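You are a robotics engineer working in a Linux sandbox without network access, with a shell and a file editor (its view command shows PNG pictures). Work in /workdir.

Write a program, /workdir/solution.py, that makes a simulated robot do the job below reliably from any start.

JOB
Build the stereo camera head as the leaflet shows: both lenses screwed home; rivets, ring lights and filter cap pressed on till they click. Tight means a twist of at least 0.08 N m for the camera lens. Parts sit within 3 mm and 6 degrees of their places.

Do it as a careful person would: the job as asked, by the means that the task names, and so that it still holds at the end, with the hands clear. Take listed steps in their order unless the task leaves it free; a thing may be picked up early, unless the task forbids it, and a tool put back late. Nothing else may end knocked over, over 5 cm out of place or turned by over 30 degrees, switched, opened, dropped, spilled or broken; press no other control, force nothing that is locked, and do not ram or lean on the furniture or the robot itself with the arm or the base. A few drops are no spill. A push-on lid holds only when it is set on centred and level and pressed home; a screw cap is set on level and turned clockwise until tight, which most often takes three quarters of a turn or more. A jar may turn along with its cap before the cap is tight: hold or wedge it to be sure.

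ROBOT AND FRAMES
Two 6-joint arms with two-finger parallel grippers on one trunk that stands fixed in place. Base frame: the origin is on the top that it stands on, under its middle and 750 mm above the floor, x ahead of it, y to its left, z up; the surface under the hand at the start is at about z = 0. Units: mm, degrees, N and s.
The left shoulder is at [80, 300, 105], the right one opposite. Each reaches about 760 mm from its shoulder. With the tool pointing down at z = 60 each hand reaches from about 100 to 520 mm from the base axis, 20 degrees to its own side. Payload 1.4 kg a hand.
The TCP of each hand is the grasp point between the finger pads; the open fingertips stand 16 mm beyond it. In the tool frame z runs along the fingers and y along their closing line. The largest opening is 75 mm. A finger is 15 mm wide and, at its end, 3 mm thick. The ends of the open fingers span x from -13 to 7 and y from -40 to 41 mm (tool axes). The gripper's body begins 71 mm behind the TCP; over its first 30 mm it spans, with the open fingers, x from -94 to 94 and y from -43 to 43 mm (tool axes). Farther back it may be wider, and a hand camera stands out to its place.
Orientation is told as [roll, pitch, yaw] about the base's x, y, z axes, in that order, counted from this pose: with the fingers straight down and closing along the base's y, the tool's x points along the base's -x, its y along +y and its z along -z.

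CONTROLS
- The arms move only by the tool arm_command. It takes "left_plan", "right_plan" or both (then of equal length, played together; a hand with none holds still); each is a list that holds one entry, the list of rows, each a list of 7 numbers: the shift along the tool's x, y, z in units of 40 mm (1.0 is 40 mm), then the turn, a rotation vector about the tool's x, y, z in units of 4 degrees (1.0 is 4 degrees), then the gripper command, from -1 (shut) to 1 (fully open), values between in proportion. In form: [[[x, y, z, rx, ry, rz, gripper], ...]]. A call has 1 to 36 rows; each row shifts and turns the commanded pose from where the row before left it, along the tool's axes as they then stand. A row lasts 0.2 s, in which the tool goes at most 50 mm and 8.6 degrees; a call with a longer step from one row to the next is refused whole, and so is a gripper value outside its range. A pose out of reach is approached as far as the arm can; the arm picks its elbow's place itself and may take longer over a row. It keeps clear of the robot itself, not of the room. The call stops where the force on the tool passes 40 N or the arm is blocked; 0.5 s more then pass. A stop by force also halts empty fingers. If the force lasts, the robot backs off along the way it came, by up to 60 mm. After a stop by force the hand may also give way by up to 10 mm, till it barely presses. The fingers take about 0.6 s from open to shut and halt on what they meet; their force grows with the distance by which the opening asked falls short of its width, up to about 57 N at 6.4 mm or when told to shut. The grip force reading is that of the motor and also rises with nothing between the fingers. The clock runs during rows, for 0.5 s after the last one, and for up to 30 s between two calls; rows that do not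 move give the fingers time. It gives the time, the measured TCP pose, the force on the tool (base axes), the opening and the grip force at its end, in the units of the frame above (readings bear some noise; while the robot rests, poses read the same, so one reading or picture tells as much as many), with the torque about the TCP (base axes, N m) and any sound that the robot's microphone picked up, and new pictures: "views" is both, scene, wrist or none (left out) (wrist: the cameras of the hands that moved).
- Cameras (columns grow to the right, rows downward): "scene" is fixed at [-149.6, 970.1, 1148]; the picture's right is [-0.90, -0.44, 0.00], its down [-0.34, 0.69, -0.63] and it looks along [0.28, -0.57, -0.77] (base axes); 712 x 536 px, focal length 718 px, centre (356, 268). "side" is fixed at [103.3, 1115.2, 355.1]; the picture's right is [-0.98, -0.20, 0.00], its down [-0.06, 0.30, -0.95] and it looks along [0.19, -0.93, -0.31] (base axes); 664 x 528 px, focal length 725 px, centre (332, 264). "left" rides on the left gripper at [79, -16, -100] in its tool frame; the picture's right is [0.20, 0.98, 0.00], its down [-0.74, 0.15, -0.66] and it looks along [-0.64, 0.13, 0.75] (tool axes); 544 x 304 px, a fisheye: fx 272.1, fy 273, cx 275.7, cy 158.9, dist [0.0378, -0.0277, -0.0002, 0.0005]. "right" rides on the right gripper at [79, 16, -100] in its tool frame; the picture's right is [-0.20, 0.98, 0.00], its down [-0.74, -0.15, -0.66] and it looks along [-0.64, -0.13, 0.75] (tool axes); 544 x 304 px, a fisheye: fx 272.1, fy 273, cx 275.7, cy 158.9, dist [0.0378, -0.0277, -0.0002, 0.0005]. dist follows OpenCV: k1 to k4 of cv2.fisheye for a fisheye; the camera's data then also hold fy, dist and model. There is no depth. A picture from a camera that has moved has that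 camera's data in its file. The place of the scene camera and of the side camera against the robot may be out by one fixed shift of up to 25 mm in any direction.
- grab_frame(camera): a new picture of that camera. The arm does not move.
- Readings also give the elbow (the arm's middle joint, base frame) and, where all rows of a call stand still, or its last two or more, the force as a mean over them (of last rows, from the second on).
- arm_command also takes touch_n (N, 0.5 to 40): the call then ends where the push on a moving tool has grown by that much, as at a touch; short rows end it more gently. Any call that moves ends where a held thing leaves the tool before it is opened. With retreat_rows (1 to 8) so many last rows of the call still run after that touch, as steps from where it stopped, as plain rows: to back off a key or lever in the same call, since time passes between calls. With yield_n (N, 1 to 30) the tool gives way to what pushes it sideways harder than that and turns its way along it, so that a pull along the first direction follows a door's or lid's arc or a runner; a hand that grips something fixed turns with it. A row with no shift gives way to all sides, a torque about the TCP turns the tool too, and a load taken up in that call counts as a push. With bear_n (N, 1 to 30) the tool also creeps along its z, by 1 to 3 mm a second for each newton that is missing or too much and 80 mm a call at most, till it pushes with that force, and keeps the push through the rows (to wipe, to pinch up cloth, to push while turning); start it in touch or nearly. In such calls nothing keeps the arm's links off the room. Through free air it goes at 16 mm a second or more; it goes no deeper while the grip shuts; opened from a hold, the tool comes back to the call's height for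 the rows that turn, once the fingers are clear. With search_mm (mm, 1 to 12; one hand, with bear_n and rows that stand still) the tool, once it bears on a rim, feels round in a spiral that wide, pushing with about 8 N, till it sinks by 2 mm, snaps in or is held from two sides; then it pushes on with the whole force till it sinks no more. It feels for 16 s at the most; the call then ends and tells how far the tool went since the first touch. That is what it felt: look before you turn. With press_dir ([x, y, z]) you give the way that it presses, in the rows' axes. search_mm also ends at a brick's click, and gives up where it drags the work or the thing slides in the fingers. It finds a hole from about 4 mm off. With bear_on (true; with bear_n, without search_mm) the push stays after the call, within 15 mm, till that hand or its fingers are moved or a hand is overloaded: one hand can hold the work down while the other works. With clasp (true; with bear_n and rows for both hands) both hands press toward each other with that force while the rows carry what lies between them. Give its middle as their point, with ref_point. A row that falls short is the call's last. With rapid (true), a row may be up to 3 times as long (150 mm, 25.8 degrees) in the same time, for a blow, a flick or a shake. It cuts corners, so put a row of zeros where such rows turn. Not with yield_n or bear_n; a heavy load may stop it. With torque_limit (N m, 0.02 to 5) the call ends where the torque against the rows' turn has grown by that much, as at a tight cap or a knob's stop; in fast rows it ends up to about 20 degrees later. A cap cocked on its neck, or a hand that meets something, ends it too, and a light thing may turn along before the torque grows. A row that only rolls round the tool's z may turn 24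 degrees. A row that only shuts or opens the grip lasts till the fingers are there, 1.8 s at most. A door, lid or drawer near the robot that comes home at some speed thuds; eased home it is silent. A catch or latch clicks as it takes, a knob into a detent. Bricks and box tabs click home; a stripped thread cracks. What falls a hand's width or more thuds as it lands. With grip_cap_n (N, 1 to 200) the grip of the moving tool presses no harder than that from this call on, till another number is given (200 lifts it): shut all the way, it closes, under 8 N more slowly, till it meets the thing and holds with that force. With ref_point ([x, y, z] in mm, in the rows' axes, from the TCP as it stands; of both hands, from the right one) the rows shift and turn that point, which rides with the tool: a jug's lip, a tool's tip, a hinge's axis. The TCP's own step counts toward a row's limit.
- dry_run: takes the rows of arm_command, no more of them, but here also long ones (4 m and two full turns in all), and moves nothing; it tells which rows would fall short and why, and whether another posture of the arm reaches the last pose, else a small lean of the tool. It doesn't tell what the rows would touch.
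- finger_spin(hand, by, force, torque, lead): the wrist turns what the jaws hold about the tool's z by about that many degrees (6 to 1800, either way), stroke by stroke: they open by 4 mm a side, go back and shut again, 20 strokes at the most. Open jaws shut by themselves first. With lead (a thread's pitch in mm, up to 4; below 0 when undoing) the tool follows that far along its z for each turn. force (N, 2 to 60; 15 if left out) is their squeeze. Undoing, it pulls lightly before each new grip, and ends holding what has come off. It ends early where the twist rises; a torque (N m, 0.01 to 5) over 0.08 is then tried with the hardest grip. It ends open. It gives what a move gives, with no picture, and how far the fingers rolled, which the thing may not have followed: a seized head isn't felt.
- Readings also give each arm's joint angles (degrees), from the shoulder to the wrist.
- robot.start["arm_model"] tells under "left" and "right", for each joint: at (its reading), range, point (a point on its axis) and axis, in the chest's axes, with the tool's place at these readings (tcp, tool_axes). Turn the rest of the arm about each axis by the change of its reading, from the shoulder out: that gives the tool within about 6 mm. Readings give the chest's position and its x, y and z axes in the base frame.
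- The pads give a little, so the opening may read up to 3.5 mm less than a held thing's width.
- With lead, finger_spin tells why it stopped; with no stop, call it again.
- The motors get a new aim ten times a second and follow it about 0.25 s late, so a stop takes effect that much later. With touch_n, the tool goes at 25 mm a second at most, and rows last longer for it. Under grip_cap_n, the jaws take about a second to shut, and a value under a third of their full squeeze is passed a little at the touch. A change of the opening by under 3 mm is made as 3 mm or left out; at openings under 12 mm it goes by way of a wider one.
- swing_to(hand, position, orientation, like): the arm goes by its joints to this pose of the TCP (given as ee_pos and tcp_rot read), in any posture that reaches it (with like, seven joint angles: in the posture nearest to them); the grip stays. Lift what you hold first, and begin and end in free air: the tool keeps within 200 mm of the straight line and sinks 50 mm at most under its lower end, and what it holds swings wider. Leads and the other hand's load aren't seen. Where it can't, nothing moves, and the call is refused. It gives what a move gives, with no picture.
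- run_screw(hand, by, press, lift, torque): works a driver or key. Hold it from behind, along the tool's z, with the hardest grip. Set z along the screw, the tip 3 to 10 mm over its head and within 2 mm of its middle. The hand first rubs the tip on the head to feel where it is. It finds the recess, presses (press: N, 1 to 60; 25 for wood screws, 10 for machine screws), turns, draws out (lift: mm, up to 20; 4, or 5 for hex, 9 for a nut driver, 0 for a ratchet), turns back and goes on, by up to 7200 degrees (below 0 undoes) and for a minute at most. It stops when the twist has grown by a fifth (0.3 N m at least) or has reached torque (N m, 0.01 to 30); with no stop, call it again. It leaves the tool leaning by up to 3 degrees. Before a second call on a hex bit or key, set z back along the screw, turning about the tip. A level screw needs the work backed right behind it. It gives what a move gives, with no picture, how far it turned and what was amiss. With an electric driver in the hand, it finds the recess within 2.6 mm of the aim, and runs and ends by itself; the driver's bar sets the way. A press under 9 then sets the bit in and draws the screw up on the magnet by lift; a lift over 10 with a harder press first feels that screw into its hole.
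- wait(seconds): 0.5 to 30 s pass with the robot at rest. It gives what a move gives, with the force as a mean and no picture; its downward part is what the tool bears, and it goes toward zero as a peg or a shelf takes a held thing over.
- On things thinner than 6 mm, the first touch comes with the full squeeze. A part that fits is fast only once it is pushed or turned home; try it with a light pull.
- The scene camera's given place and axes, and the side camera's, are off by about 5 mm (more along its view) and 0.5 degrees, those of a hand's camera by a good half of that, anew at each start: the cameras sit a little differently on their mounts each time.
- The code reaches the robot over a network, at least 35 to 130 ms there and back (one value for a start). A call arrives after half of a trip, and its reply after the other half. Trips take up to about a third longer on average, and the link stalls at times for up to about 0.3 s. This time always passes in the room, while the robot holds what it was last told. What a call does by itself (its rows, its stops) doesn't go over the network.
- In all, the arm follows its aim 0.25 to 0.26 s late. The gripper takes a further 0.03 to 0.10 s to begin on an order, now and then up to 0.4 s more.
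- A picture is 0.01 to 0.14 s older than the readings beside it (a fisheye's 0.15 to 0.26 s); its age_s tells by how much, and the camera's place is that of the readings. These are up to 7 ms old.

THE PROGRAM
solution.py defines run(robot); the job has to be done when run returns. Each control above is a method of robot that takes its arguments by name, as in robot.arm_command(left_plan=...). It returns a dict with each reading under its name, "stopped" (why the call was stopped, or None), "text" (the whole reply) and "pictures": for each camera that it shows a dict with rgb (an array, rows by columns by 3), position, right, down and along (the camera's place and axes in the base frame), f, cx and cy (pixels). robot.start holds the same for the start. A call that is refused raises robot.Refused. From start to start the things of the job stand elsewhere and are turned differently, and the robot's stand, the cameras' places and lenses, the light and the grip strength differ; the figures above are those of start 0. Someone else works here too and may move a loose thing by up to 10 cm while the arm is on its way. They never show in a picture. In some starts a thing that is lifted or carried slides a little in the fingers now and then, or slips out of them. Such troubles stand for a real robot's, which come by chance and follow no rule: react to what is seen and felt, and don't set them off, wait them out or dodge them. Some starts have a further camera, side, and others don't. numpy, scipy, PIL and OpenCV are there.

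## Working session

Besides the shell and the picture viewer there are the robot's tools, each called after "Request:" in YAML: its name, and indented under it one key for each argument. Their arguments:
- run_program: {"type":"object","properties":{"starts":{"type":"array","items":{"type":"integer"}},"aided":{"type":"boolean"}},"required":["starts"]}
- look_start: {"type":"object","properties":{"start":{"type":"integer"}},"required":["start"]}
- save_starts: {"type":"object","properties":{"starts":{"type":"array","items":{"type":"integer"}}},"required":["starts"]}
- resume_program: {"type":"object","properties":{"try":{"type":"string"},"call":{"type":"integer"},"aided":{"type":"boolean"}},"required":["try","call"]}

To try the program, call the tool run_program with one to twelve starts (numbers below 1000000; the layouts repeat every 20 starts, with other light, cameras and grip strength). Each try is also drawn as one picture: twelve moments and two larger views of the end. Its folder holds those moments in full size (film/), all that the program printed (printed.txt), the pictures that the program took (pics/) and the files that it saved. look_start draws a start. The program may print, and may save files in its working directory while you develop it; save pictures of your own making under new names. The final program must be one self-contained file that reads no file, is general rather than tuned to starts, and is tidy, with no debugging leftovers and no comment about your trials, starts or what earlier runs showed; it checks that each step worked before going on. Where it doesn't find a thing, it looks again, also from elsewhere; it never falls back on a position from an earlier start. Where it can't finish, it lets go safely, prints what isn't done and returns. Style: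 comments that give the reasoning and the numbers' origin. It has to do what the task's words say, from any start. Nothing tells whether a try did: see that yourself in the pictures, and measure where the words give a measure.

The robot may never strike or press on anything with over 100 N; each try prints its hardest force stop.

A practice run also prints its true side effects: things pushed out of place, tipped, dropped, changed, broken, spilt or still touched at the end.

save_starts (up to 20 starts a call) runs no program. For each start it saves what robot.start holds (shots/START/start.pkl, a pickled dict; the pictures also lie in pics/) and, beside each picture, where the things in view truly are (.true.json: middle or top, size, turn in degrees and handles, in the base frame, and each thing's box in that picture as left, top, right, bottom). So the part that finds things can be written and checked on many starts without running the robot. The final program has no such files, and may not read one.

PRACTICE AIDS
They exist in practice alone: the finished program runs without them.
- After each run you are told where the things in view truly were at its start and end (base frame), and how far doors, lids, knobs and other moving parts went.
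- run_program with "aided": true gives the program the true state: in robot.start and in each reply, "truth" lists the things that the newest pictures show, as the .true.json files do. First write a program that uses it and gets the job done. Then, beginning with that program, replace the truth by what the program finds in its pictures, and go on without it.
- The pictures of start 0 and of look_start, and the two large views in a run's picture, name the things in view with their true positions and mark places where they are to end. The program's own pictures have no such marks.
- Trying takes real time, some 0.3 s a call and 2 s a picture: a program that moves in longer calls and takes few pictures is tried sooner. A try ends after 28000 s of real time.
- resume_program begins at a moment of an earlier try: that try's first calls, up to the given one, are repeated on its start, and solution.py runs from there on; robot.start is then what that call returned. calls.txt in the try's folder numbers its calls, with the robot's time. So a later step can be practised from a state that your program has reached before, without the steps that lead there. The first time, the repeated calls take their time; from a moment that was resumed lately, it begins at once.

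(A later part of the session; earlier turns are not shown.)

```bash
cd /workdir && cat src/f_arm.py src/g_watch.py
```

```text
# ---------------------------------------------------------------------------------------------
# The arms. Paths are planned in joint angles, so that each joint's friction can be allowed for.
# ---------------------------------------------------------------------------------------------

JOINTS = [0, 1, 3, 4, 5, 6]     # the third of the seven readings stands for no joint
STICK = np.array([0.3, 0.55, 0.55, 0.55, 0.42, 0.45])   # degrees by which a moving joint trails its aim
# Errors of the readings: six joint zeros (degrees), the tool's length, and a rest of play and
# bending (a twist) that is new in every posture.
ERRORS = np.diag(np.square([1.2, 1.5, 1.5, 3.5, 2.5, 1.5, 4.0, 0.8, 0.8, 0.8, 0.25, 0.25, 0.25]))
STIFFNESS = np.array([80.0, 80, 80, 10, 10, 10])       # N m per radian, from pushes on the table
CLEAR = 108.0           # height of the TCP on its way: a held part then passes over the tallest thing
RACK_ROW = 256          # below this row a hand camera sees only its own gripper
WIDEST = 75.0


class Setback(Exception):
    """A step did not work out."""


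class Chain:
    """An arm's kinematics as its readings have it."""

    def __init__(self, start, side):
        model, chest = start["arm_model"][side], np.array(start["chest position"])
        self.at, self.range = np.array(model["at"])[JOINTS], np.array(model["range"])[JOINTS]
        self.points = np.array(model["point"])[JOINTS] + chest
        self.axes = np.array(model["axis"], float)[JOINTS]
        self.axes /= np.linalg.norm(self.axes, axis=1, keepdims=True)
        axes = Rotation.from_matrix(np.array(model["tool_axes"]).T).as_matrix()
        self.tool = frame(np.array(model["tcp"]) + chest, axes)

    def forward(self, q):
        """The tool's pose, and its twist for a degree of each joint."""
        T, axes, points = np.eye(4), [], []
        for axis, point, angle in zip(self.axes, self.points, q - self.at):
            axes.append(T[:3, :3] @ axis)
            points.append(apply(T, point))
            R = turn(axis * angle)
            T = T @ frame(point - R @ point, R)
        T = T @ self.tool
        return T, np.vstack([np.radians(np.cross(axes, T[:3, 3] - np.array(points))).T, np.transpose(axes)])

    def solve(self, T, q):
        """The joint angles near q that give this pose, or None."""
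        q = np.array(q, float)
        for _ in range(40):
            now, slopes = self.forward(q)
            miss = gap(now, T)
            if np.abs(miss).max() < 2e-3:
                return np.r_[q[:5], wrap(q[5])]
            step = np.linalg.solve(slopes.T @ slopes + 1e-4 * np.eye(6), slopes.T @ miss)
            q += step * min(1, 20 / np.abs(step).max())
        return None

    def room(self, q):
        """Degrees to the nearest joint stop."""
        return -90.0 if q is None else min((q - self.range[:, 0]).min(), (self.range[:, 1] - q).min())


class Arm:
    """q is what the joints read, aim the pose last commanded; pose is where the tool truly is."""

    def __init__(self, robot, side, belief):
        self.robot, self.side, self.belief, self.slot = robot, side, belief, None
        self.chain = Chain(robot.start, side)
        self.base = self.chain.points[0, :2]
        self.errors, self.q = np.zeros(13), self.chain.at
        belief.reset(self, ERRORS)
        self.take(robot.start)
        self.aim, self.aim_known, self.last_look = self.reading, False, self.reading
        self.stick, self.sag, self.way = STICK.copy(), np.zeros(6), np.zeros(6)
        self.opening, self.held, self.grasp, self.parked = WIDEST, None, None, False
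        self.force, self.sounds = np.zeros(3), ''
        picture = robot.start["pictures"][side]
        self.mount, self.cast = inv(self.reading) @ View(picture).camera, np.ones(3)

    # -- where the tool is

    def take(self, reply):
        turned = Rotation.from_euler("xyz", reply[self.side + "_tcp_rot"], degrees=True).as_matrix()
        self.reply, self.reading = reply, frame(reply[self.side + "_ee_pos"], turned @ FINGERS_DOWN)
        self.q = self.chain.solve(self.reading, np.array(reply[self.side + "_joint angles"])[JOINTS])
        self.width = reply[self.side + "_grip_width"]
        self.pose = self.place(self.q)

    def place(self, q):
        return moved(self.chain.forward(q + self.errors[:6])[0] @ frame((0, 0, self.errors[6])), self.errors[7:])

    def joints(self, T, near=None):
        """What the joints must read for the tool to be truly at T; None if nothing will do."""
        if near is None:
            q = np.array([0.0, 10, 100, 70, 90, 0])
            ahead = self.chain.forward(q)[1][5]     # which way the first and last joints turn the tool
            q[0], q[5] = self.bearing(T) * ahead[0], self.twist(T) * ahead[5]
        else:
            q = near + self.errors[:6]
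        q = self.chain.solve(moved(T, -self.errors[7:]) @ frame((0, 0, -self.errors[6])), q)
        return None if q is None else q - self.errors[:6]

    def bearing(self, T):
        return math.degrees(math.atan2(T[1, 3] - self.base[1], T[0, 3] - self.base[0]))

    def twist(self, T):
        """About how far the last joint is turned with the tool at T."""
        return wrap(yaw_of(T) - self.bearing(T))

    def room(self, T):
        return self.chain.room(self.joints(T))

    def error_slopes(self):
        return np.c_[self.chain.forward(self.q + self.errors[:6])[1], np.r_[self.pose[:3, 2], 0, 0, 0], np.eye(6)]

    def correct(self, change):
        self.errors = self.errors + change
        self.pose = self.place(self.q)

    @property
    def camera(self):
        return self.pose @ self.mount

    def look(self, fingers=False):
        """A new picture. The farther the arm has come, the less its last play and bending hold."""
        way = gap(self.last_look, self.reading)
        keep = np.r_[np.ones(7), np.full(6, 0.85 * math.exp(-(norm(way[:3]) + 2 * norm(way[3:])) / 150))]
        self.belief.fade(self, keep, ERRORS)
        self.correct(self.errors * (keep - 1))
        self.last_look = self.reading
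        view = View(self.robot.grab_frame(camera=self.side)["pictures"][self.side], self.camera)
        view.blind[RACK_ROW:] = True
        if not fingers:
            view.mask(Fingers(self.width, 0.8).hulls, inv(self.mount))
            view.white = self.cast * view.white.mean()
        return view

    def find_mount(self):
        """The camera sits some mm off its told place; the open fingers in its picture tell how."""
        view = self.look(fingers=True)
        fit = search(view, Fingers(self.width), self.pose, spread(2.5, 2.5, 0.3, 0.3))
        self.cast = view.white / view.white.mean()      # it stays, and this picture is mostly table
        log('mount', fit.share, gap(self.mount, inv(fit.pose) @ self.camera))  # DEV
        if fit.share > 0.55:
            self.mount = inv(fit.pose) @ self.camera
        return fit.share > 0.55

    # -- moving

    def command(self, rows, **options):
        """Send rows of shift and turn (mm, degrees), each with the opening (mm)."""
        plan = [[*(row[:3] / 40).tolist(), *(row[3:6] / 4).tolist(), float(row[6] / 37.5 - 1)] for row in np.array(rows)]
        self.take(self.robot.arm_command(**{self.side + "_plan": [plan]}, **options))
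        self.parked = False
        self.sounds += self.reply["text"]
        if self.reply["stopped"] or "bear_n" in options:
            self.forget_aim()
        return self.reply

    def forget_aim(self):
        self.aim, self.aim_known, self.way, self.force = self.reading, False, np.zeros(6), np.zeros(3)

    def still(self, count):
        return [np.r_[np.zeros(6), self.opening]] * count

    def give(self, q, force):
        """Degrees by which the soft joints' aims must lead for the held part to exert this force."""
        T, slopes = self.chain.forward(q)
        point = T[:3, :3] @ self.held.local[:3, 3] if self.held else np.zeros(3)
        return np.degrees(np.degrees(lever(point) @ slopes)[:3].T @ force / 1000 / STIFFNESS)

    def play(self, path, free=True, rest=2, force=None, **options):
        """Run through joint angles, a row each, leading every joint by what it will trail.
        In free air the miss at the end teaches how much that is. Meanwhile the force on the
        surroundings (N) goes over to the one given, and stays."""
        rows, last = [], self.q
        forces = np.linspace(self.force, self.force if force is None else force, len(path) + 1)[1:]
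        for q, self.force in zip(path, forces):
            self.way = np.clip(self.way + (q - last) / 0.25, -1, 1)
            aim = self.chain.forward(q + self.sag + self.way * self.stick + self.give(q, self.force))[0]
            step = gap(self.aim, aim)
            count = math.ceil(max(norm(step[:3]) / 48, norm(step[3:]) / 8.4, 1))    # the limits of a row
            start = self.aim
            for k in range(1, count + 1):
                aim = moved(start, step * k / count)
                change = inv(self.aim) @ aim
                rows.append(np.r_[change[:3, 3], turn_of(change[:3, :3]), self.opening])
                self.aim = aim
            last = q
        rows += self.still(rest)
        for first in range(0, len(rows), 36):
            if self.command(rows[first:first + 36], **options)["stopped"]:
                if free:
                    raise Setback(f"the {self.side} arm was stopped: {self.reply['stopped']}")
                return
        if free and np.abs(last - self.q).max() > 4:
            self.forget_aim()
            raise Setback(f"the {self.side} arm fell short")
        if free:
            miss = np.clip(last - self.q, -1, 1) * (np.abs(self.way) == 1)
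            self.sag = np.clip(self.sag + 0.35 * miss, -1, 1)
            self.stick = np.clip(self.stick + 0.2 * miss * self.way, 0.1, 1.3)

    def line(self, T, speed=120.0, start=None):
        """Joint angles to T that start and end softly, and take a held part straight (speed in mm/s)."""
        q = self.q if start is None else start
        ride = self.held.local if self.held else np.eye(4)
        origin = self.place(q) @ ride
        way, path = gap(origin, T @ ride), []
        count = math.ceil(max(norm(way[:3]) / speed, norm(way[3:]) / 25, 0.2) / 0.2)
        for k in range(1, count + 1):
            q = self.joints(moved(origin, way * (1 - math.cos(math.pi * k / count)) / 2) @ inv(ride), q)
            if self.chain.room(q) < 0:
                raise Setback(f"the {self.side} arm can't reach {T[:3, 3].round()}")
            path.append(q)
        return path

    def sweep(self, q, start, bend=0.0):
        """Joint angles from start to q, all joints together, off the straight way by bend in the middle."""
        way = gap(self.place(start), self.place(q))
        count = math.ceil(max(norm(way[:3]) / 28, np.abs(q - start).max() / 6, norm(way[3:]) / 5, 1))
        shares = (1 - np.cos(np.pi * np.arange(1, count + 1) / count)) / 2
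        return [start + (q - start) * s + bend * 4 * s * (1 - s) for s in shares]

    def leaning(self, T):
        """T, or where the wrist's stop forbids it, T with the fingers swung outward."""
        outward = turn((0, 0, self.bearing(T))) @ [0, -1.0, 0]
        for lean in range(0, 41, 4):
            leant = moved(T, np.r_[0, 0, 0, lean * outward])
            if self.room(leant) > 2:
                return leant
        raise Setback(f"the {self.side} arm can't reach {T[:3, 3].round()}")

    def move(self, T, speed=120.0, **options):
        self.play(self.line(T, speed), **options)

    def push(self, force, rows=4):
        """Stay in place, and go over to exerting this force."""
        self.play([self.q] * rows, free=False, force=force)

    def rise(self):
        """Go straight up until nothing is in the way, and make sure of the commanded pose."""
        path = self.line(self.leaning(raised(self.pose, CLEAR - self.pose[2, 3]))) if self.pose[2, 3] < CLEAR - 3 else []
        if self.aim_known:
            return path
        self.play(path, free=False, rest=1)
        self.swing(self.q)
        return []

    def travel(self, T):
        """Go to T over everything: up, across, and down. Long swings keep in, away from the leaflet."""
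        over = self.leaning(raised(T, max(CLEAR - T[2, 3], 0)))
        path = self.rise()
        start, end = path[-1] if path else self.q, self.joints(over)
        if abs(end[0] - start[0]) > 35:
            middle = self.place((start + end) / 2)
            out = middle[:2, 3] - self.base
            middle = tool_down((*(self.base + out * min(1, 250 / norm(out))), CLEAR + 8), yaw_of(middle))
            path += self.sweep(end, start, self.joints(middle, (start + end) / 2) - (start + end) / 2)
        else:
            path += self.sweep(end, start)
        self.play(path + self.line(self.leaning(T), start=path[-1]))

    def park(self):
        if not self.parked:
            outward = np.sign(self.base[1])
            self.travel(tool_down((*(self.base + [190, 130 * outward]), 130), 35 * outward))
            self.parked = True

    def swing(self, q):
        """The rows are steps from a commanded pose that no reading tells; this sets it outright."""
        aim = self.chain.forward(q)[0]
        angles = Rotation.from_matrix(aim[:3, :3] @ FINGERS_DOWN).as_euler("xyz", degrees=True)
        try:
            self.take(self.robot.swing_to(hand=self.side, position=aim[:3, 3].tolist(), orientation=angles.tolist()))
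        except self.robot.Refused:
            return
        self.aim, self.aim_known, self.way = aim, True, np.zeros(6)

    def run_up(self, q, point):
        """Joint angles about 9 mm over q, with every joint well outside its sticking band."""
        T = self.place(q)
        slopes = (lever(apply(T, point) - T[:3, 3]) @ self.chain.forward(q)[1])[:3]
        random = np.random.default_rng(0)
        steps = random.uniform(1.1, 2.2, (3000, 6)) * random.choice([-1, 1], (3000, 6))
        steps[:, 1] = np.abs(steps[:, 1]) * np.sign(slopes[2, 1])   # the shoulder comes down last
        cost = np.linalg.norm((steps @ slopes.T - 9 * UP) * [1, 1, 0.5], axis=1)
        inside = ((q + steps > self.chain.range[:, 0] + 1) & (q + steps < self.chain.range[:, 1] - 1)).all(1)
        return steps[np.argmin(cost + 10 * ~inside)]

    def settle(self, T, point, within, tries=6):
        """Bring a point of the tool to its place for the pose T. Sticking joints move in jerks of
        a mm or more, but after a soft run-up they land within about 0.35 mm: so try and try again."""
        q = self.joints(T, self.q)
        if self.chain.room(q) < 0:
            raise Setback(f"the {self.side} arm can't reach {T[:3, 3].round()}")
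        back = self.run_up(q, point)
        for _ in range(tries):
            self.play(self.line(self.place(q + back)) + [q + back * (1 - k / 6) ** 2 for k in range(7)])
            miss = apply(self.pose, point) - apply(T, point)
            if norm(miss[:2]) < within and abs(miss[2]) < 1.0:
                break

    def grip(self, opening, **options):
        self.opening = float(np.clip(opening, 0, WIDEST))
        self.command(self.still(3), **options)


# ---------------------------------------------------------------------------------------------
# Finding the things, and keeping track of them.
# ---------------------------------------------------------------------------------------------

KIT = [(HOUSING, 1), (PLATE, 1), (BOARD, 2), (PROJECTOR, 1), (MOUNT, 2), (RING, 2), (CAP, 1),
       (RIVET, 4), (LENS, 2)]     # large things come first: they show up the arm's errors best
FOUND, SURE = 0.43, 0.6     # shares of edges: a right fit has 0.5 to 0.85, a wrong one under 0.4
STAND_X, STAND_Y = 335, 400     # beyond this x, between these y, the leaflet stands


class Ground:
    """A map of what is dark on the table: the trays, and whatever else is there."""

    def __init__(self):
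        self.cells = np.stack(np.meshgrid(np.arange(40, 420, 5.0), np.arange(-450, 450, 5.0), [4.0]), -1)[:, :, 0]
        self.votes = np.zeros(self.cells.shape[:2], np.float32)

    def note(self, view, others):
        points = self.cells.reshape(-1, 3)
        shown = view.shows(points, others) & (np.linalg.norm(points - view.camera[:3, 3], axis=1) < 400)
        dark = view.colour(["slate", "black"])[view.at(view.project(points))]
        self.votes += (shown * (2 * dark - 1)).reshape(self.votes.shape)

    def blocked(self):
        """The dark cells, without specks."""
        return self.cells[cv2.morphologyEx(np.uint8(self.votes > 0), cv2.MORPH_OPEN, np.ones((3, 3), np.uint8)) > 0]


class Bench:
    """The two arms and the things on the table."""

    def __init__(self, robot):
        self.belief, self.ground = Belief(), Ground()
        self.arms = [Arm(robot, side, self.belief) for side in ("left", "right")]
        self.things = [Thing(kind) for kind, count in KIT for _ in range(count)]
        for thing in self.things:
            self.belief.reset(thing, np.eye(6))
        self.housing, self.plate = self.all(HOUSING)[0], self.all(PLATE)[0]
        self.feet = np.array([(0, 0, 0)] + [(*arm.base, 0) for arm in self.arms])   # of the pole and the arms

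    def all(self, kind):
        return [thing for thing in self.things if thing.kind is kind]

    def near(self, point, radius):
        return [t for t in self.things if t.known and norm(t.pose[:2, 3] - point[:2]) < radius + norm(t.kind.half)]

    def around(self, thing):
        """What may hide a thing, as bodies with their poses."""
        return [(t.body, t.pose) for t in self.near(thing.pose[:3, 3], norm(thing.kind.half) + 40)
                if t is not thing]

    def hand_over(self, thing, holder, doubt, pose=None):
        """From now on the thing rides with this tool or housing, or (None) lies in the room."""
        pose = thing.pose if pose is None else pose
        axes = both(holder.pose[:3, :3].T) if holder else np.eye(6)
        thing.local, thing.holder = inv(holder.pose) @ pose if holder else pose, holder
        self.belief.reset(thing, axes @ doubt @ axes.T)

    def lose(self, thing):
        log('LOST', thing.kind.name, thing.pose[:3, 3])  # DEV
        thing.local, thing.holder, thing.known = thing.pose, None, False
        thing.last_seen, thing.failed = thing.local, []

    def good(self, view, thing, fit, others):
        """Whether to believe a fit. More is asked of a new find than of a thing that was expected."""
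        suit, apart, _ = (m[0] for m in tint(view, thing.kind, fit.pose[None], others, ["grey"] * thing.known))
        log(f'    {thing.kind.name} share {fit.share:.2f} n {fit.count} tint {suit:.2f} {apart:.2f}', gap(thing.pose, fit.pose))  # DEV
        if thing.known:
            return fit.share > FOUND and fit.count >= 8 and suit > 0.2
        return fit.share > SURE - 0.03 and fit.count >= 12 + thing.kind.size / 4 and suit * apart > 0.4

    def sight(self, arm, view, thing):
        """Fit a known thing and learn from it. False if it isn't there, None if the view can't tell."""
        view.camera = arm.camera
        T, doubt, others = thing.pose, self.belief.doubt(arm, thing), self.around(thing)
        if norm(T[:3, 3] - arm.camera[:3, 3]) > 260 + 1.5 * thing.kind.size:
            return None
        points = view.outline(thing.body, T, others)[0]
        if len(points) < max(8, 0.3 * thing.kind.size):
            return None
        slopes = pixel_slopes(view, T, points[::5, 1])
        blur = math.sqrt(np.einsum("nki,ij,nkj->", slopes, doubt, slopes) / len(slopes))
        fit = refine(view, thing.body, T, 2 * doubt, others) if blur < 2.5 else Fit(T)
        if fit.share < SURE:
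            fit = max(fit, search(view, thing.body, T, 2 * doubt, others), key=lambda f: f.share)
        stray = np.zeros((6, 6))
        if fit.share < SURE:
            # It may have been nudged, or have slid and swung between the pads.
            wide = np.diag(np.square([12, 0.5, 7, 1.5, 10, 1.5])) if thing.holder is arm else spread(5, 2, 2, 5)
            axes = both(thing.holder.pose[:3, :3]) if thing.holder else np.eye(6)
            other = search(view, thing.body, T, 2 * doubt + axes @ wide @ axes.T, others)
            if other.share > max(fit.share + 0.1, FOUND + 0.07) and other.count > 0.6 * len(points):
                fit, stray = other, wide
        if not self.good(view, thing, fit, others):
            return False if tint(view, thing.kind, T[None], others)[2][0] > 0.5 else None
        self.belief.loosen(thing, stray)
        self.belief.learn(arm, thing, fit)
        return True

    def discover(self, arm, view, kind):
        """Look for missing things of this kind in the whole picture."""
        missing = [thing for thing in self.all(kind) if not thing.known]
        # One that was handled may have dropped, even onto the housing. Flat things may
        # lie on others; the rest stand on the table, in a tray or in a socket.
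        dropped = kind is not HOUSING and any(thing.home is not None for thing in missing)
        rise, tilt = (9, 7) if dropped else {PLATE: (8, 4), BOARD: (6, 4), HOUSING: (0.3, 0.1)}.get(kind, (0.6, 0.4))
        for z in ([kind.rest, WALL_Z - 8] if dropped else [kind.rest]) if missing else ():
            view.camera = scanned = arm.camera
            for guess in scan(view, kind, arm.pose[:3, 3], 260, z):
                # Each find corrects the camera's pose, so keep to the ray on which this one showed.
                view.camera = arm.camera
                sight = arm.camera[:3, :3] @ apply(inv(scanned), guess[:3, 3])
                guess = frame(arm.camera[:3, 3] + sight * (z - arm.camera[2, 3]) / sight[2], guess[:3, :3])
                if not missing or self.taken(kind, guess):
                    continue
                thing = missing[0]
                self.hand_over(thing, None, spread(100, rise, tilt, 12 if kind.period else 0.01), guess)
                # The colours have told its direction from the camera, but not its distance.
                told = np.pad(np.eye(3) - np.outer(sight, sight) / (sight @ sight), (0, 3)) / (2 + kind.size / 12) ** 2
                doubt = np.linalg.inv(np.linalg.inv(self.belief.doubt(arm, thing)) + told)
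                others = self.around(thing)
                fit = search(view, thing.body, guess, doubt, others)
                if 0.3 < fit.share < SURE:
                    fit = max(fit, search(view, thing.body, fit.pose, doubt / 3, others), key=lambda f: f.share)
                if self.good(view, thing, fit, others) and not self.taken(kind, fit.pose):
                    self.belief.learn(arm, thing, fit)
                    if kind is HOUSING and thing.last_seen is not None:     # its parts tell its ends apart
                        thing.local = thing.local @ flat(yaw=180 * round(wrap(yaw_of(thing.last_seen) - yaw_of(thing.local)) / 180))
                    thing.known = True
                    missing.remove(thing)
                    log('FOUND', kind.name, thing.pose[:3, 3], yaw_of(thing.pose), tilt_of(thing.pose))  # DEV

    def taken(self, kind, T):
        """Whether another of its kind is there already, or the robot's own feet, which are black too."""
        return (any(t.known and norm(t.pose[:2, 3] - T[:2, 3]) < 0.7 * kind.size for t in self.all(kind))
                or np.linalg.norm(self.feet[:, :2] - T[:2, 3], axis=1).min() < 90)

    def observe(self, arm, *things, seek=()):
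        """Take a picture, fit these things, and look for missing ones of the kinds to seek.
        Tells for each thing what sight() made of it."""
        view, seen = arm.look(), dict.fromkeys(things)
        for thing in seen:
            if thing.known and (thing.holder is not self.housing or self.housing.known):
                seen[thing] = self.sight(arm, view, thing)
            if seen[thing] is False and thing.holder is None and thing.kind in seek:
                self.lose(thing)
        for kind in seek:
            self.discover(arm, view, kind)
        if seek and self.housing.known:
            view.camera = arm.camera
            self.ground.note(view, [(t.body, t.pose) for t in self.things if t.known and t.kind.size > 100])
        snap(self, arm, view, [t for t in self.things if t.known] if seek else things)  # DEV
        return seen

    def lookouts(self, arm):
        """Poses from which a hand camera covers the table within the arm's reach: first a near arc,
        then a far one, and then both again with the fingers, which hide much, turned aside."""
        inward, poses = -np.sign(arm.base[1]), []
        for twist in (0, 50):
            for radius, z, bearings in ((240, 135, (45, 72, 15, -15, -45, -68)), (330, 120, (-60, -35, -10, 20, 45, 68))):
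                for bearing in inward * np.array(bearings):
                    x, y = arm.base + radius * turn((0, 0, bearing))[:2, 0]
                    poses.append(tool_down((min(x, STAND_X) if abs(y) < STAND_Y else x, y, z), bearing + twist))
        return poses

    def survey(self, arm, poses, enough, kinds):
        """Look from one pose after another until enough() holds."""
        for T in poses:
            if enough():
                break
            self.clear_way(arm)
            arm.travel(T)
            self.observe(arm, *self.things, seek=kinds)
        return enough()

    def find(self, thing):
        """Look for a missing thing: first round where it was last, then all over the table."""
        def enough():
            return thing.known
        places = [thing.last_seen] + [t.pose if t.home is None else t.home for t in self.all(thing.kind) if t.known]
        hint = next((T[:2, 3] for T in places if T is not None), np.array([300.0, 0]))
        for arm in sorted(self.arms, key=lambda a: norm(a.base - hint)):
            poses = sorted(self.lookouts(arm), key=lambda T: norm(T[:2, 3] - hint))
            if not arm.held and self.survey(arm, poses, enough, [thing.kind]):
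                return
        raise Setback(f"no {thing.kind.name} to be found")

    def clear_way(self, arm):
        """The arms keep each other off by some 250 mm, so the idle one waits out at its side."""
        for other in self.arms:
            if other is not arm:
                other.park()
```

```bash
cd /workdir && cat src/h_hands.py src/i_job.py
```

```text
# ---------------------------------------------------------------------------------------------
# Picking things up and setting them down.
# ---------------------------------------------------------------------------------------------

HAND = np.array([(x, y, -86) for x in (-94, 0, 100) for y in (-43, 43)])    # outline of body and camera
PLAY = 14.0         # how much wider than a part the fingers open
HOUSING_N = 9.6     # its weight, as the arm reads it


def outline_gap(T, half, points):
    """How far the nearest point lies outside a rectangle with these half sides at pose T."""
    outside = np.maximum(np.abs(apply(inv(T), points)[:, :2]) - half, 0)
    return np.linalg.norm(outside, axis=1).min(initial=1e3)


class Hands(Bench):
    def arm_for(self, thing):
        return min(self.arms, key=lambda arm: norm(arm.base - thing.pose[:2, 3]))

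    def awkward(self, arm, T, thing, width):
        """What it costs to have the tool at T, its fingers round this width of the thing and then open."""
        hand = apply(T, HAND)
        cost = abs(arm.twist(T)) / 2
        cost += 5 * max(70 - outline_gap(T, HAND[-1, :2], self.feet + T[2, 3] * UP), 0)
        cost += np.max((hand[:, 0] - STAND_X - 60) * (np.abs(hand[:, 1]) < STAND_Y), initial=0)
        fingers = apply(T, np.r_[Fingers(width + PLAY, 1.5).points(), Fingers(width, 1.5).points()])
        for other in self.near(T[:3, 3], 60):
            if other is not thing and other.holder is not arm:
                local = apply(inv(other.pose), fingers)
                cost += 20 * np.any([prism.holds(local) for prism in other.body.prisms], axis=0).sum()
        return cost

    def reach_cost(self, arm, T):
        """Over T there must be room for a run-up; from 1000 on it can't be."""
        room = min(arm.room(T), arm.room(raised(T, 14)))
        return 1000 if room < 0.5 else 15 * max(5 - room, 0)

    def grasp_cost(self, arm, thing, grasp):
        """Something unseen may be in the way of a grasp, so its like is put last once it has failed."""
        T = thing.pose @ grasp.pose
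        failures = sum(norm(g.pose[:3, 3] - grasp.pose[:3, 3]) < 10 and abs(g.pose[:3, 1] @ grasp.pose[:3, 1]) > 0.8
                       for g in thing.failed)
        return grasp.cost + 200 * failures + self.awkward(arm, T, thing, grasp.width) + self.reach_cost(arm, T)

    def best_grasp(self, arm, thing, also=lambda grasp: 0):
        grasp = min(thing.kind.grasps, key=lambda g: self.grasp_cost(arm, thing, g) + also(g))
        log('grasp', thing.kind.name, self.grasp_cost(arm, thing, grasp), also(grasp), yaw_of(thing.pose @ grasp.pose), tilt_of(thing.pose))  # DEV
        if self.reach_cost(arm, thing.pose @ grasp.pose) >= 1000:
            raise Setback(f"the {thing.kind.name} is out of reach")
        return grasp

    def watch(self, arm, thing):
        """Look at a thing that the hand is going for, with its neighbours as landmarks."""
        neighbours = [t for t in self.near(thing.pose[:3, 3], 90) if not isinstance(t.holder, Arm)]
        if not self.observe(arm, thing, *neighbours)[thing]:
            self.lose(thing)
            raise Setback(f"the {thing.kind.name} isn't where it was")

    def holding(self, arm):
        """The pads give by up to 3.5 mm."""
        return arm.held is not None and max(arm.grasp.width - 4.5, 1) < arm.width < arm.grasp.width + 3

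    def pick(self, arm, thing, grasp):
        self.clear_way(arm)
        arm.opening, arm.grasp = min(grasp.width + PLAY, WIDEST), grasp
        thing.failed.append(grasp)
        arm.travel(raised(thing.pose @ grasp.pose, 45))
        self.watch(arm, thing)
        arm.move(raised(thing.pose @ grasp.pose, 16))
        self.watch(arm, thing)
        for _ in range(3):
            arm.settle(thing.pose @ grasp.pose, (0, 0, 12), 0.8, 2)
            self.watch(arm, thing)
            miss = norm(gap(thing.pose @ grasp.pose, arm.pose)[:3])
            log('at grasp', gap(np.eye(4), inv(thing.pose @ grasp.pose) @ arm.pose))  # DEV
            if not 1.6 < miss < 6:
                break
        if miss > 3:
            raise Setback(f"the fingers don't get round the {thing.kind.name}")
        doubt = self.belief.doubt(arm, thing)
        arm.grip(0)
        log('gripped', arm.width, arm.reply[arm.side + '_gripper_force'])  # DEV
        arm.held = thing
        if not self.holding(arm):
            arm.held = None
            arm.grip(grasp.width + PLAY)
            raise Setback(f"the fingers missed the {thing.kind.name}")
        thing.failed.remove(grasp)
        thing.home, thing.arm = thing.pose, arm
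        self.hand_over(thing, arm, doubt + spread(0.7, 0.5, 1.0, 1.5 if thing.kind.period else 0.01))

    def lift(self, arm, height):
        part = arm.held
        arm.move(raised(arm.pose, height), 40, force=HOUSING_N * UP * (part.kind is HOUSING))
        self.belief.loosen(part, spread(0.5, 0.5, 1, 0.5))
        self.check_hold(arm, self.observe(arm, part))

    def check_hold(self, arm, seen):
        if not self.holding(arm):
            raise Setback(f"the {arm.held.kind.name} has slipped out of the fingers")
        if not seen[arm.held]:
            raise Setback(f"the {arm.held.kind.name} has slid in the fingers")

    def let_go(self, arm, holder=None, pose=None):
        """Take the strain off the joints, open, and draw the fingers up and clear."""
        part = arm.held
        arm.push(np.zeros(3), 3)
        arm.grip(arm.grasp.width + 10)
        arm.held = None
        loose = holder is None
        self.hand_over(part, holder, spread(1.5 if loose else 0.6, 0.4, 0.5, 1.5 if part.kind.period else 0.01), pose)
        arm.move(raised(arm.pose, 25), 60, free=False)

    def set_down(self, arm, T):
        """Lower the held thing to its pose T on the table or in the tray."""
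        part = arm.held
        arm.move(raised(T, -1) @ inv(part.local), 25, free=False)
        self.let_go(arm, None, frame((*part.pose[:2, 3], T[2, 3]), T[:3, :3]))

    def free_place(self, thing, candidates, cost):
        """The cheapest pose for a long thing on the bare table that leaves room for the fingers."""
        blocked = [self.ground.blocked()] + [apply(t.pose, t.kind.spots / [0.85, 0.85, 1]) for t in self.things
                                             if t.known and t is not thing and t.holder is None]
        blocked, half = np.concatenate(blocked), thing.kind.half

        def total(T):
            corners = apply(T, [(a * half[0], b * half[1], 0) for a in (1, -1) for b in (1, -1)])
            return (cost(T) + 30 * max(18 - outline_gap(T, half, blocked), 0)
                    + 10 * max(118 - outline_gap(T, half, self.feet), 0) + 10 * max(corners[:, 0].max() - STAND_X, 0))
        return min(candidates, key=total)


# ---------------------------------------------------------------------------------------------
# The job.
# ---------------------------------------------------------------------------------------------

HOVER = 2.0         # a part waits this far over its hole while its aim is checked
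TRIES = 5           # for each step
FACE_Z = WALL_Z + PLATE_T
MOUNT_TOP = STANDOFF_Z + BOARD_T + MOUNT_H
LENS_Z = MOUNT_TOP - 12
CAP_Z = FLOOR_Z + PROJECTOR_H - 12
RING_Z = MOUNT_TOP


class Step:
    """A part and its place. seat() gives its pose in the housing when home; entry is how far over
    that it first meets its pins or hole, and within how well it must be aimed there."""

    def __init__(self, name, kind, seat, entry, within, finish=None):
        self.name, self.kind, self.seat, self.entry, self.within, self.finish = name, kind, seat, entry, within, finish
        self.part, self.turned, self.done = None, np.eye(4), False


class Job(Hands):
    def __init__(self, robot):
        super().__init__(robot)

        def at(x, z):
            return lambda: flat(x, 0, z)

        def on(step, z):
            return lambda: flat(*step.part.local[:2, 3], z)

        def plate_seat():   # the mounts' barrels, which have play on their pins, locate it
            a, b = (step.part.local[:2, 3] for step in mounts)
            return flat(*(a + b) / 2, WALL_Z, math.degrees(math.atan2(a[1] - b[1], a[0] - b[0])))

        def rivet_seat(x, y):   # between the housing's hole and the plate's
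            def seat():
                holes = apply(self.plate.local, [(*c, 0) for c in CORNERS])[:, :2]
                return flat(*(min(holes, key=lambda h: norm(h - [x, y])) + [x, y]) / 2, FACE_Z - SHANK)
            return seat

        ends = (LENS_X, -LENS_X)
        boards = [Step("sensor board", BOARD, at(x, STANDOFF_Z), PIN_Z - STANDOFF_Z, 0.8) for x in ends]
        mounts = [Step("lens mount", MOUNT, at(x, STANDOFF_Z + BOARD_T), PIN_Z - STANDOFF_Z - BOARD_T, 0.7) for x in ends]
        projector = Step("dot projector", PROJECTOR, at(0, FLOOR_Z), SOCKET_Z - FLOOR_Z, 0.6)
        plate = Step("face plate", PLATE, plate_seat, FLOOR_Z + 40 - WALL_Z, 0.6)
        rivets = [Step("rivet", RIVET, rivet_seat(*c), SHANK, 0.5, self.press) for c in CORNERS]
        lenses = [Step("lens", LENS, on(mount, LENS_Z), MOUNT_TOP - LENS_Z, 0.5, self.screw) for mount in mounts]
        cap = Step("filter cap", CAP, on(projector, CAP_Z), FLOOR_Z + 40 - CAP_Z, 0.5, self.press)
        rings = [Step("ring light", RING, on(lens, RING_Z), LENS_Z + LENS_H - RING_Z, 0.6, self.press) for lens in lenses]
        self.steps = [*boards, *mounts, projector, plate, *rivets, *lenses, cap, *rings]

    def fitted(self):
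        return [step.part for step in self.steps if step.done]

    def loose(self, kind):
        return [t for t in self.all(kind) if t not in self.fitted()]

    # -- getting ready

    def look_round(self):
        for arm in self.arms:
            for T in self.lookouts(arm)[2:6]:
                arm.travel(T)
                if arm.find_mount():
                    break
            arm.park()
        for arm in self.arms:
            self.survey(arm, self.lookouts(arm)[:6], lambda: False, [kind for kind, _ in KIT])

    def strain(self, T):
        """How far the arms must reach for a housing at T; the one with the rivets also works 40 mm higher."""
        corners = apply(T, [(*c, 0) for c in CORNERS])[:, :2]
        rivets = [t for t in self.loose(RIVET) + self.loose(RING) if t.known]
        high = self.arm_for(rivets[0]) if rivets else None
        return max(np.linalg.norm(corners - arm.base, axis=1).max() - 40 * (arm is not high) for arm in self.arms)

    def place_housing(self):
        """Carry it, by a wall and just off the table, to where both arms reach all of it."""
        housing = self.housing
        if not housing.known:
            self.find(housing)
        arm, start = self.arm_for(housing), housing.pose
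        costs = {g: self.grasp_cost(arm, housing, g) / 10 for g in HOUSING.grasps}

        def carry(T, grasp):    # the last joint can't go round, and stops at about 125 degrees
            a, b = start @ grasp.pose, T @ grasp.pose
            angle = wrap(yaw_of(T) - yaw_of(start))
            twist = arm.twist(a) + angle - arm.bearing(b) + arm.bearing(a)
            return costs[grasp] + 0.1 * abs(angle) + 5 * max(abs(twist) - 100, 0)

        places = [flat(x, y, 0, yaw_of(start) + a) for x in range(160, 241, 10) for y in range(-90, 91, 10)
                  for a in range(-150, 151, 15)]
        goal = self.free_place(housing, places, lambda T: self.strain(T) + min(carry(T, g) for g in costs))
        log('housing goal', goal[:2, 3], yaw_of(goal), self.strain(goal), 'from', start[:2, 3], yaw_of(start), self.strain(start))  # DEV
        if self.strain(start) < self.strain(goal) + 15 and start[0, 3] > goal[0, 3] - 15:
            return
        self.pick(arm, housing, self.best_grasp(arm, housing, lambda g: 10 * carry(goal, g) + self.reach_cost(arm, goal @ g.pose)))
        self.lift(arm, 18)
        # It turns halfway, where it is farthest from the leaflet and the trays.
        halfway = (start[:3, 3] + goal[:3, 3]) / 2
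        for T in (frame(halfway, start[:3, :3]), frame(halfway, goal[:3, :3]), goal):
            housing.home = T
            arm.move(raised(T, 18) @ inv(housing.local), 60)
            self.check_hold(arm, self.observe(arm, housing))
        arm.move(raised(goal, 1) @ inv(housing.local), 20, free=False)
        self.set_down(arm, goal)
        self.watch(arm, housing)
        log('housing at', gap(goal, housing.pose))  # DEV

    def clear_plate(self):
        """If the face plate lies on or over the parts that go in before it, lay it on the table."""
        plate = self.plate
        if not plate.known:
            self.find(plate)
        under = [t for kind in (BOARD, MOUNT, PROJECTOR) for t in self.loose(kind)]
        if all(t.known and outline_gap(plate.pose, PLATE.half, apply(t.pose, t.kind.margin @ np.eye(2, 3))) > 3 for t in under):
            return
        if plate.pose[2, 3] < 2:
            return
        arm, start = self.arm_for(plate), plate.pose
        grasp = self.best_grasp(arm, plate)
        side = np.sign(arm.base[1])
        places = [flat(x, side * y, 0, yaw) for x in range(180, 301, 15) for y in range(100, 361, 15) for yaw in range(0, 360, 30)]
        goal = self.free_place(plate, places, lambda T: abs(arm.twist(T @ grasp.pose)) / 3
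                               + abs(norm((T @ grasp.pose)[:2, 3] - arm.base) - 250) / 3
                               + 3 * max(50 - outline_gap(self.housing.pose, HOUSING.half, apply(T, PLATE.spots)), 0))
        log('plate goal', goal[:2, 3], yaw_of(goal))  # DEV
        self.pick(arm, plate, grasp)
        self.lift(arm, 35)
        arm.travel(raised(goal, 25) @ inv(plate.local))
        plate.home = goal
        self.check_hold(arm, self.observe(arm, plate))
        self.set_down(arm, goal)
        self.watch(arm, plate)
        self.survey(arm, sorted(self.lookouts(arm), key=lambda T: norm(T[:2, 3] - start[:2, 3]))[:4],
                    lambda: all(t.known for t in under), [BOARD, MOUNT, PROJECTOR])

    # -- fitting a part

    def seat(self, step):
        return self.housing.pose @ step.seat() @ step.turned

    def review(self, arm):
        """Look at the housing, at what is in it, and at the held part."""
        seen = self.observe(arm, *[t for t in (self.housing, arm.held, *self.fitted()) if t])
        # The face plate may hide it altogether, and leave only its parts to be seen through the holes.
        if seen[self.housing] is False and sum(bool(seen[t]) for t in self.fitted()) < 2:
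            self.lose(self.housing)
            raise Setback("the housing isn't where it was")
        if arm.held:
            self.check_hold(arm, seen)

    def choose_turn(self, arm, step):
        """Of the seat's turns that look alike, take the one that suits the hand best."""
        def cost(turned):
            T = self.housing.pose @ step.seat() @ turned @ inv(step.part.local)
            return self.awkward(arm, T, step.part, arm.grasp.width) + self.reach_cost(arm, raised(T, step.entry + HOVER))
        step.turned = min((flat(yaw=a) for a in range(0, 360, step.kind.period or 15)), key=cost)
        log('seat cost', cost(step.turned), yaw_of(self.seat(step) @ inv(step.part.local)))  # DEV
        if cost(step.turned) >= 1000:
            raise Setback(f"the {step.name}'s place is out of reach")

    def height(self, step):
        return gap(self.seat(step), step.part.pose)[2]

    def enter(self, arm, step, offset):
        """Line the part up HOVER over its entry and dip it in with the shoulder alone: one moving
        joint keeps its line, six don't. Tells whether it went in."""
        part = step.part
        for _ in range(3):
            dip = (lever(part.pose[:3, 3] - arm.pose[:3, 3]) @ arm.chain.forward(arm.q)[1])[:3, 1]
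            goal = moved(self.seat(step), np.r_[step.entry * UP + HOVER * dip / dip[2] + offset, 0, 0, 0])
            arm.settle(goal @ inv(part.local), part.local[:3, 3], 0.8 * step.within, 3)
            self.review(arm)
            miss = gap(raised(self.seat(step), step.entry), part.pose)
            aside = miss[:2] - offset[:2] - miss[2] * dip[:2] / dip[2]
            log('hover', aside, miss)  # DEV
            if norm(aside) < step.within and 0.5 < miss[2] < 3.5:
                break
        q = arm.q.copy()
        arm.play([q - np.eye(6)[1] * k * (miss[2] + 3.5) / dip[2] / 4 for k in range(1, 5)], free=False)
        log('dipped', gap(raised(self.seat(step), step.entry), part.pose), arm.reply[arm.side + '_mean force'])  # DEV
        return self.height(step) < step.entry - 1.2

    def lower(self, arm, step):
        arm.move(raised(self.seat(step), -1.5) @ inv(step.part.local), 12, free=False)
        log('lowered', gap(self.seat(step), step.part.pose), arm.reply[arm.side + '_mean force'], arm.reply[arm.side + '_ft_torque'])  # DEV
        self.belief.loosen(self.housing, spread(0.5, 0, 0, 0.3))
        self.belief.loosen(step.part, spread(0.3, 0.5, 1, 0.5))
        self.review(arm)
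        log('seen   ', gap(self.seat(step), step.part.pose))  # DEV

    def bear(self, arm, step, newtons):
        """Push straight down, with the joints aimed at the part's axis at its present height."""
        T = raised(self.seat(step), self.height(step)) @ inv(step.part.local)
        arm.play([arm.joints(T, arm.q)] * 4, free=False, force=-newtons * UP)
        log('bear', newtons, gap(self.seat(step), step.part.pose), arm.reply[arm.side + '_mean force'])  # DEV

    def press(self, arm, step):
        arm.sounds = ""
        for newtons in (5, 10, 15, 20, 25, 30, 35):
            self.bear(arm, step, newtons)
            if "click" in arm.sounds:
                break
        self.belief.loosen(step.part, spread(0.3, 1, 1, 0.01))
        self.review(arm)
        log('pressed', gap(self.seat(step), step.part.pose))  # DEV

    def screw(self, arm, step):
        pass

    def fit(self, step):
        if not self.housing.known:
            self.place_housing()
        parts = self.loose(step.kind)
        # A part that went astray in an earlier try comes first: it may be in the way.
        part = step.part = step.part or min(parts, key=lambda t: (not t.known, t.pose[0, 3]))
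        if not part.known:
            self.find(part)
        arm = part.arm or self.arm_for(part)
        self.pick(arm, part, self.best_grasp(arm, part))
        self.lift(arm, 30)
        log('in hand', inv(part.local)[:3, 3], tilt_of(part.pose))  # DEV
        self.choose_turn(arm, step)
        over = raised(self.seat(step), step.entry + 18)
        if step.kind is PLATE:      # first beside the housing, where it doesn't hide it
            arm.travel(over @ flat(y=np.sign(arm.grasp.pose[1, 3]) * -50) @ inv(part.local))
            self.review(arm)
            arm.move(raised(self.seat(step), step.entry + 10) @ inv(part.local))
        else:
            arm.travel(over @ inv(part.local))
        self.review(arm)
        checkpoint(self, 'over')  # DEV
        self.insert(arm, step)

    def insert(self, arm, step):
        part = step.part
        for k in range(7):
            # The pictures may be off by a few tenths of a mm, so later tries go round the aim.
            if self.enter(arm, step, 0.5 * (k > 1) * turn((0, 0, 144 * k))[:, 0]):
                break
        else:
            raise Setback(f"the {step.name} won't go in")
        self.lower(arm, step)
        if step.finish:
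            step.finish(arm, step)
        self.let_go(arm, self.housing, raised(self.seat(step), self.height(step) if step.finish else 0))
        self.inspect(arm, step)

    def inspect(self, arm, step):
        part = step.part
        seen = self.observe(arm, self.housing, *self.fitted(), part)
        miss = gap(step.seat() @ step.turned, part.local)
        log('PLACED', step.name, seen[part], miss, part.local[2, 3])  # DEV
        if not seen[part] or norm(miss[:3]) > 2.5 or norm(miss[3:5]) > 4:
            raise Setback(f"the {step.name} doesn't sit right")
        step.done = True

    def recover(self):
        """After a setback: put back what a hand still holds, and get clear."""
        for arm in self.arms:
            part = arm.held
            if part and self.holding(arm):
                if part.kind is not HOUSING:
                    arm.travel(raised(part.home, 25) @ inv(part.local))
                self.set_down(arm, part.home)
            elif part:
                arm.held, arm.force = None, np.zeros(3)
                self.lose(part)
            if not arm.parked:
                arm.play(arm.rise(), free=False)

    def attempt(self, action, *arguments):
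        for left in reversed(range(TRIES)):
            try:
                return action(*arguments)
            except Setback as why:
                log('SETBACK', why)  # DEV
                self.recover()
                if not left:
                    raise

    def prepare(self):
        self.attempt(self.look_round)
        self.attempt(self.place_housing)
        self.attempt(self.clear_plate)

    def assemble(self):
        for step in self.steps:
            if not step.done:
                checkpoint(self, 'before')  # DEV
                self.attempt(self.fit, step)
        for arm in self.arms:
            arm.park()
```

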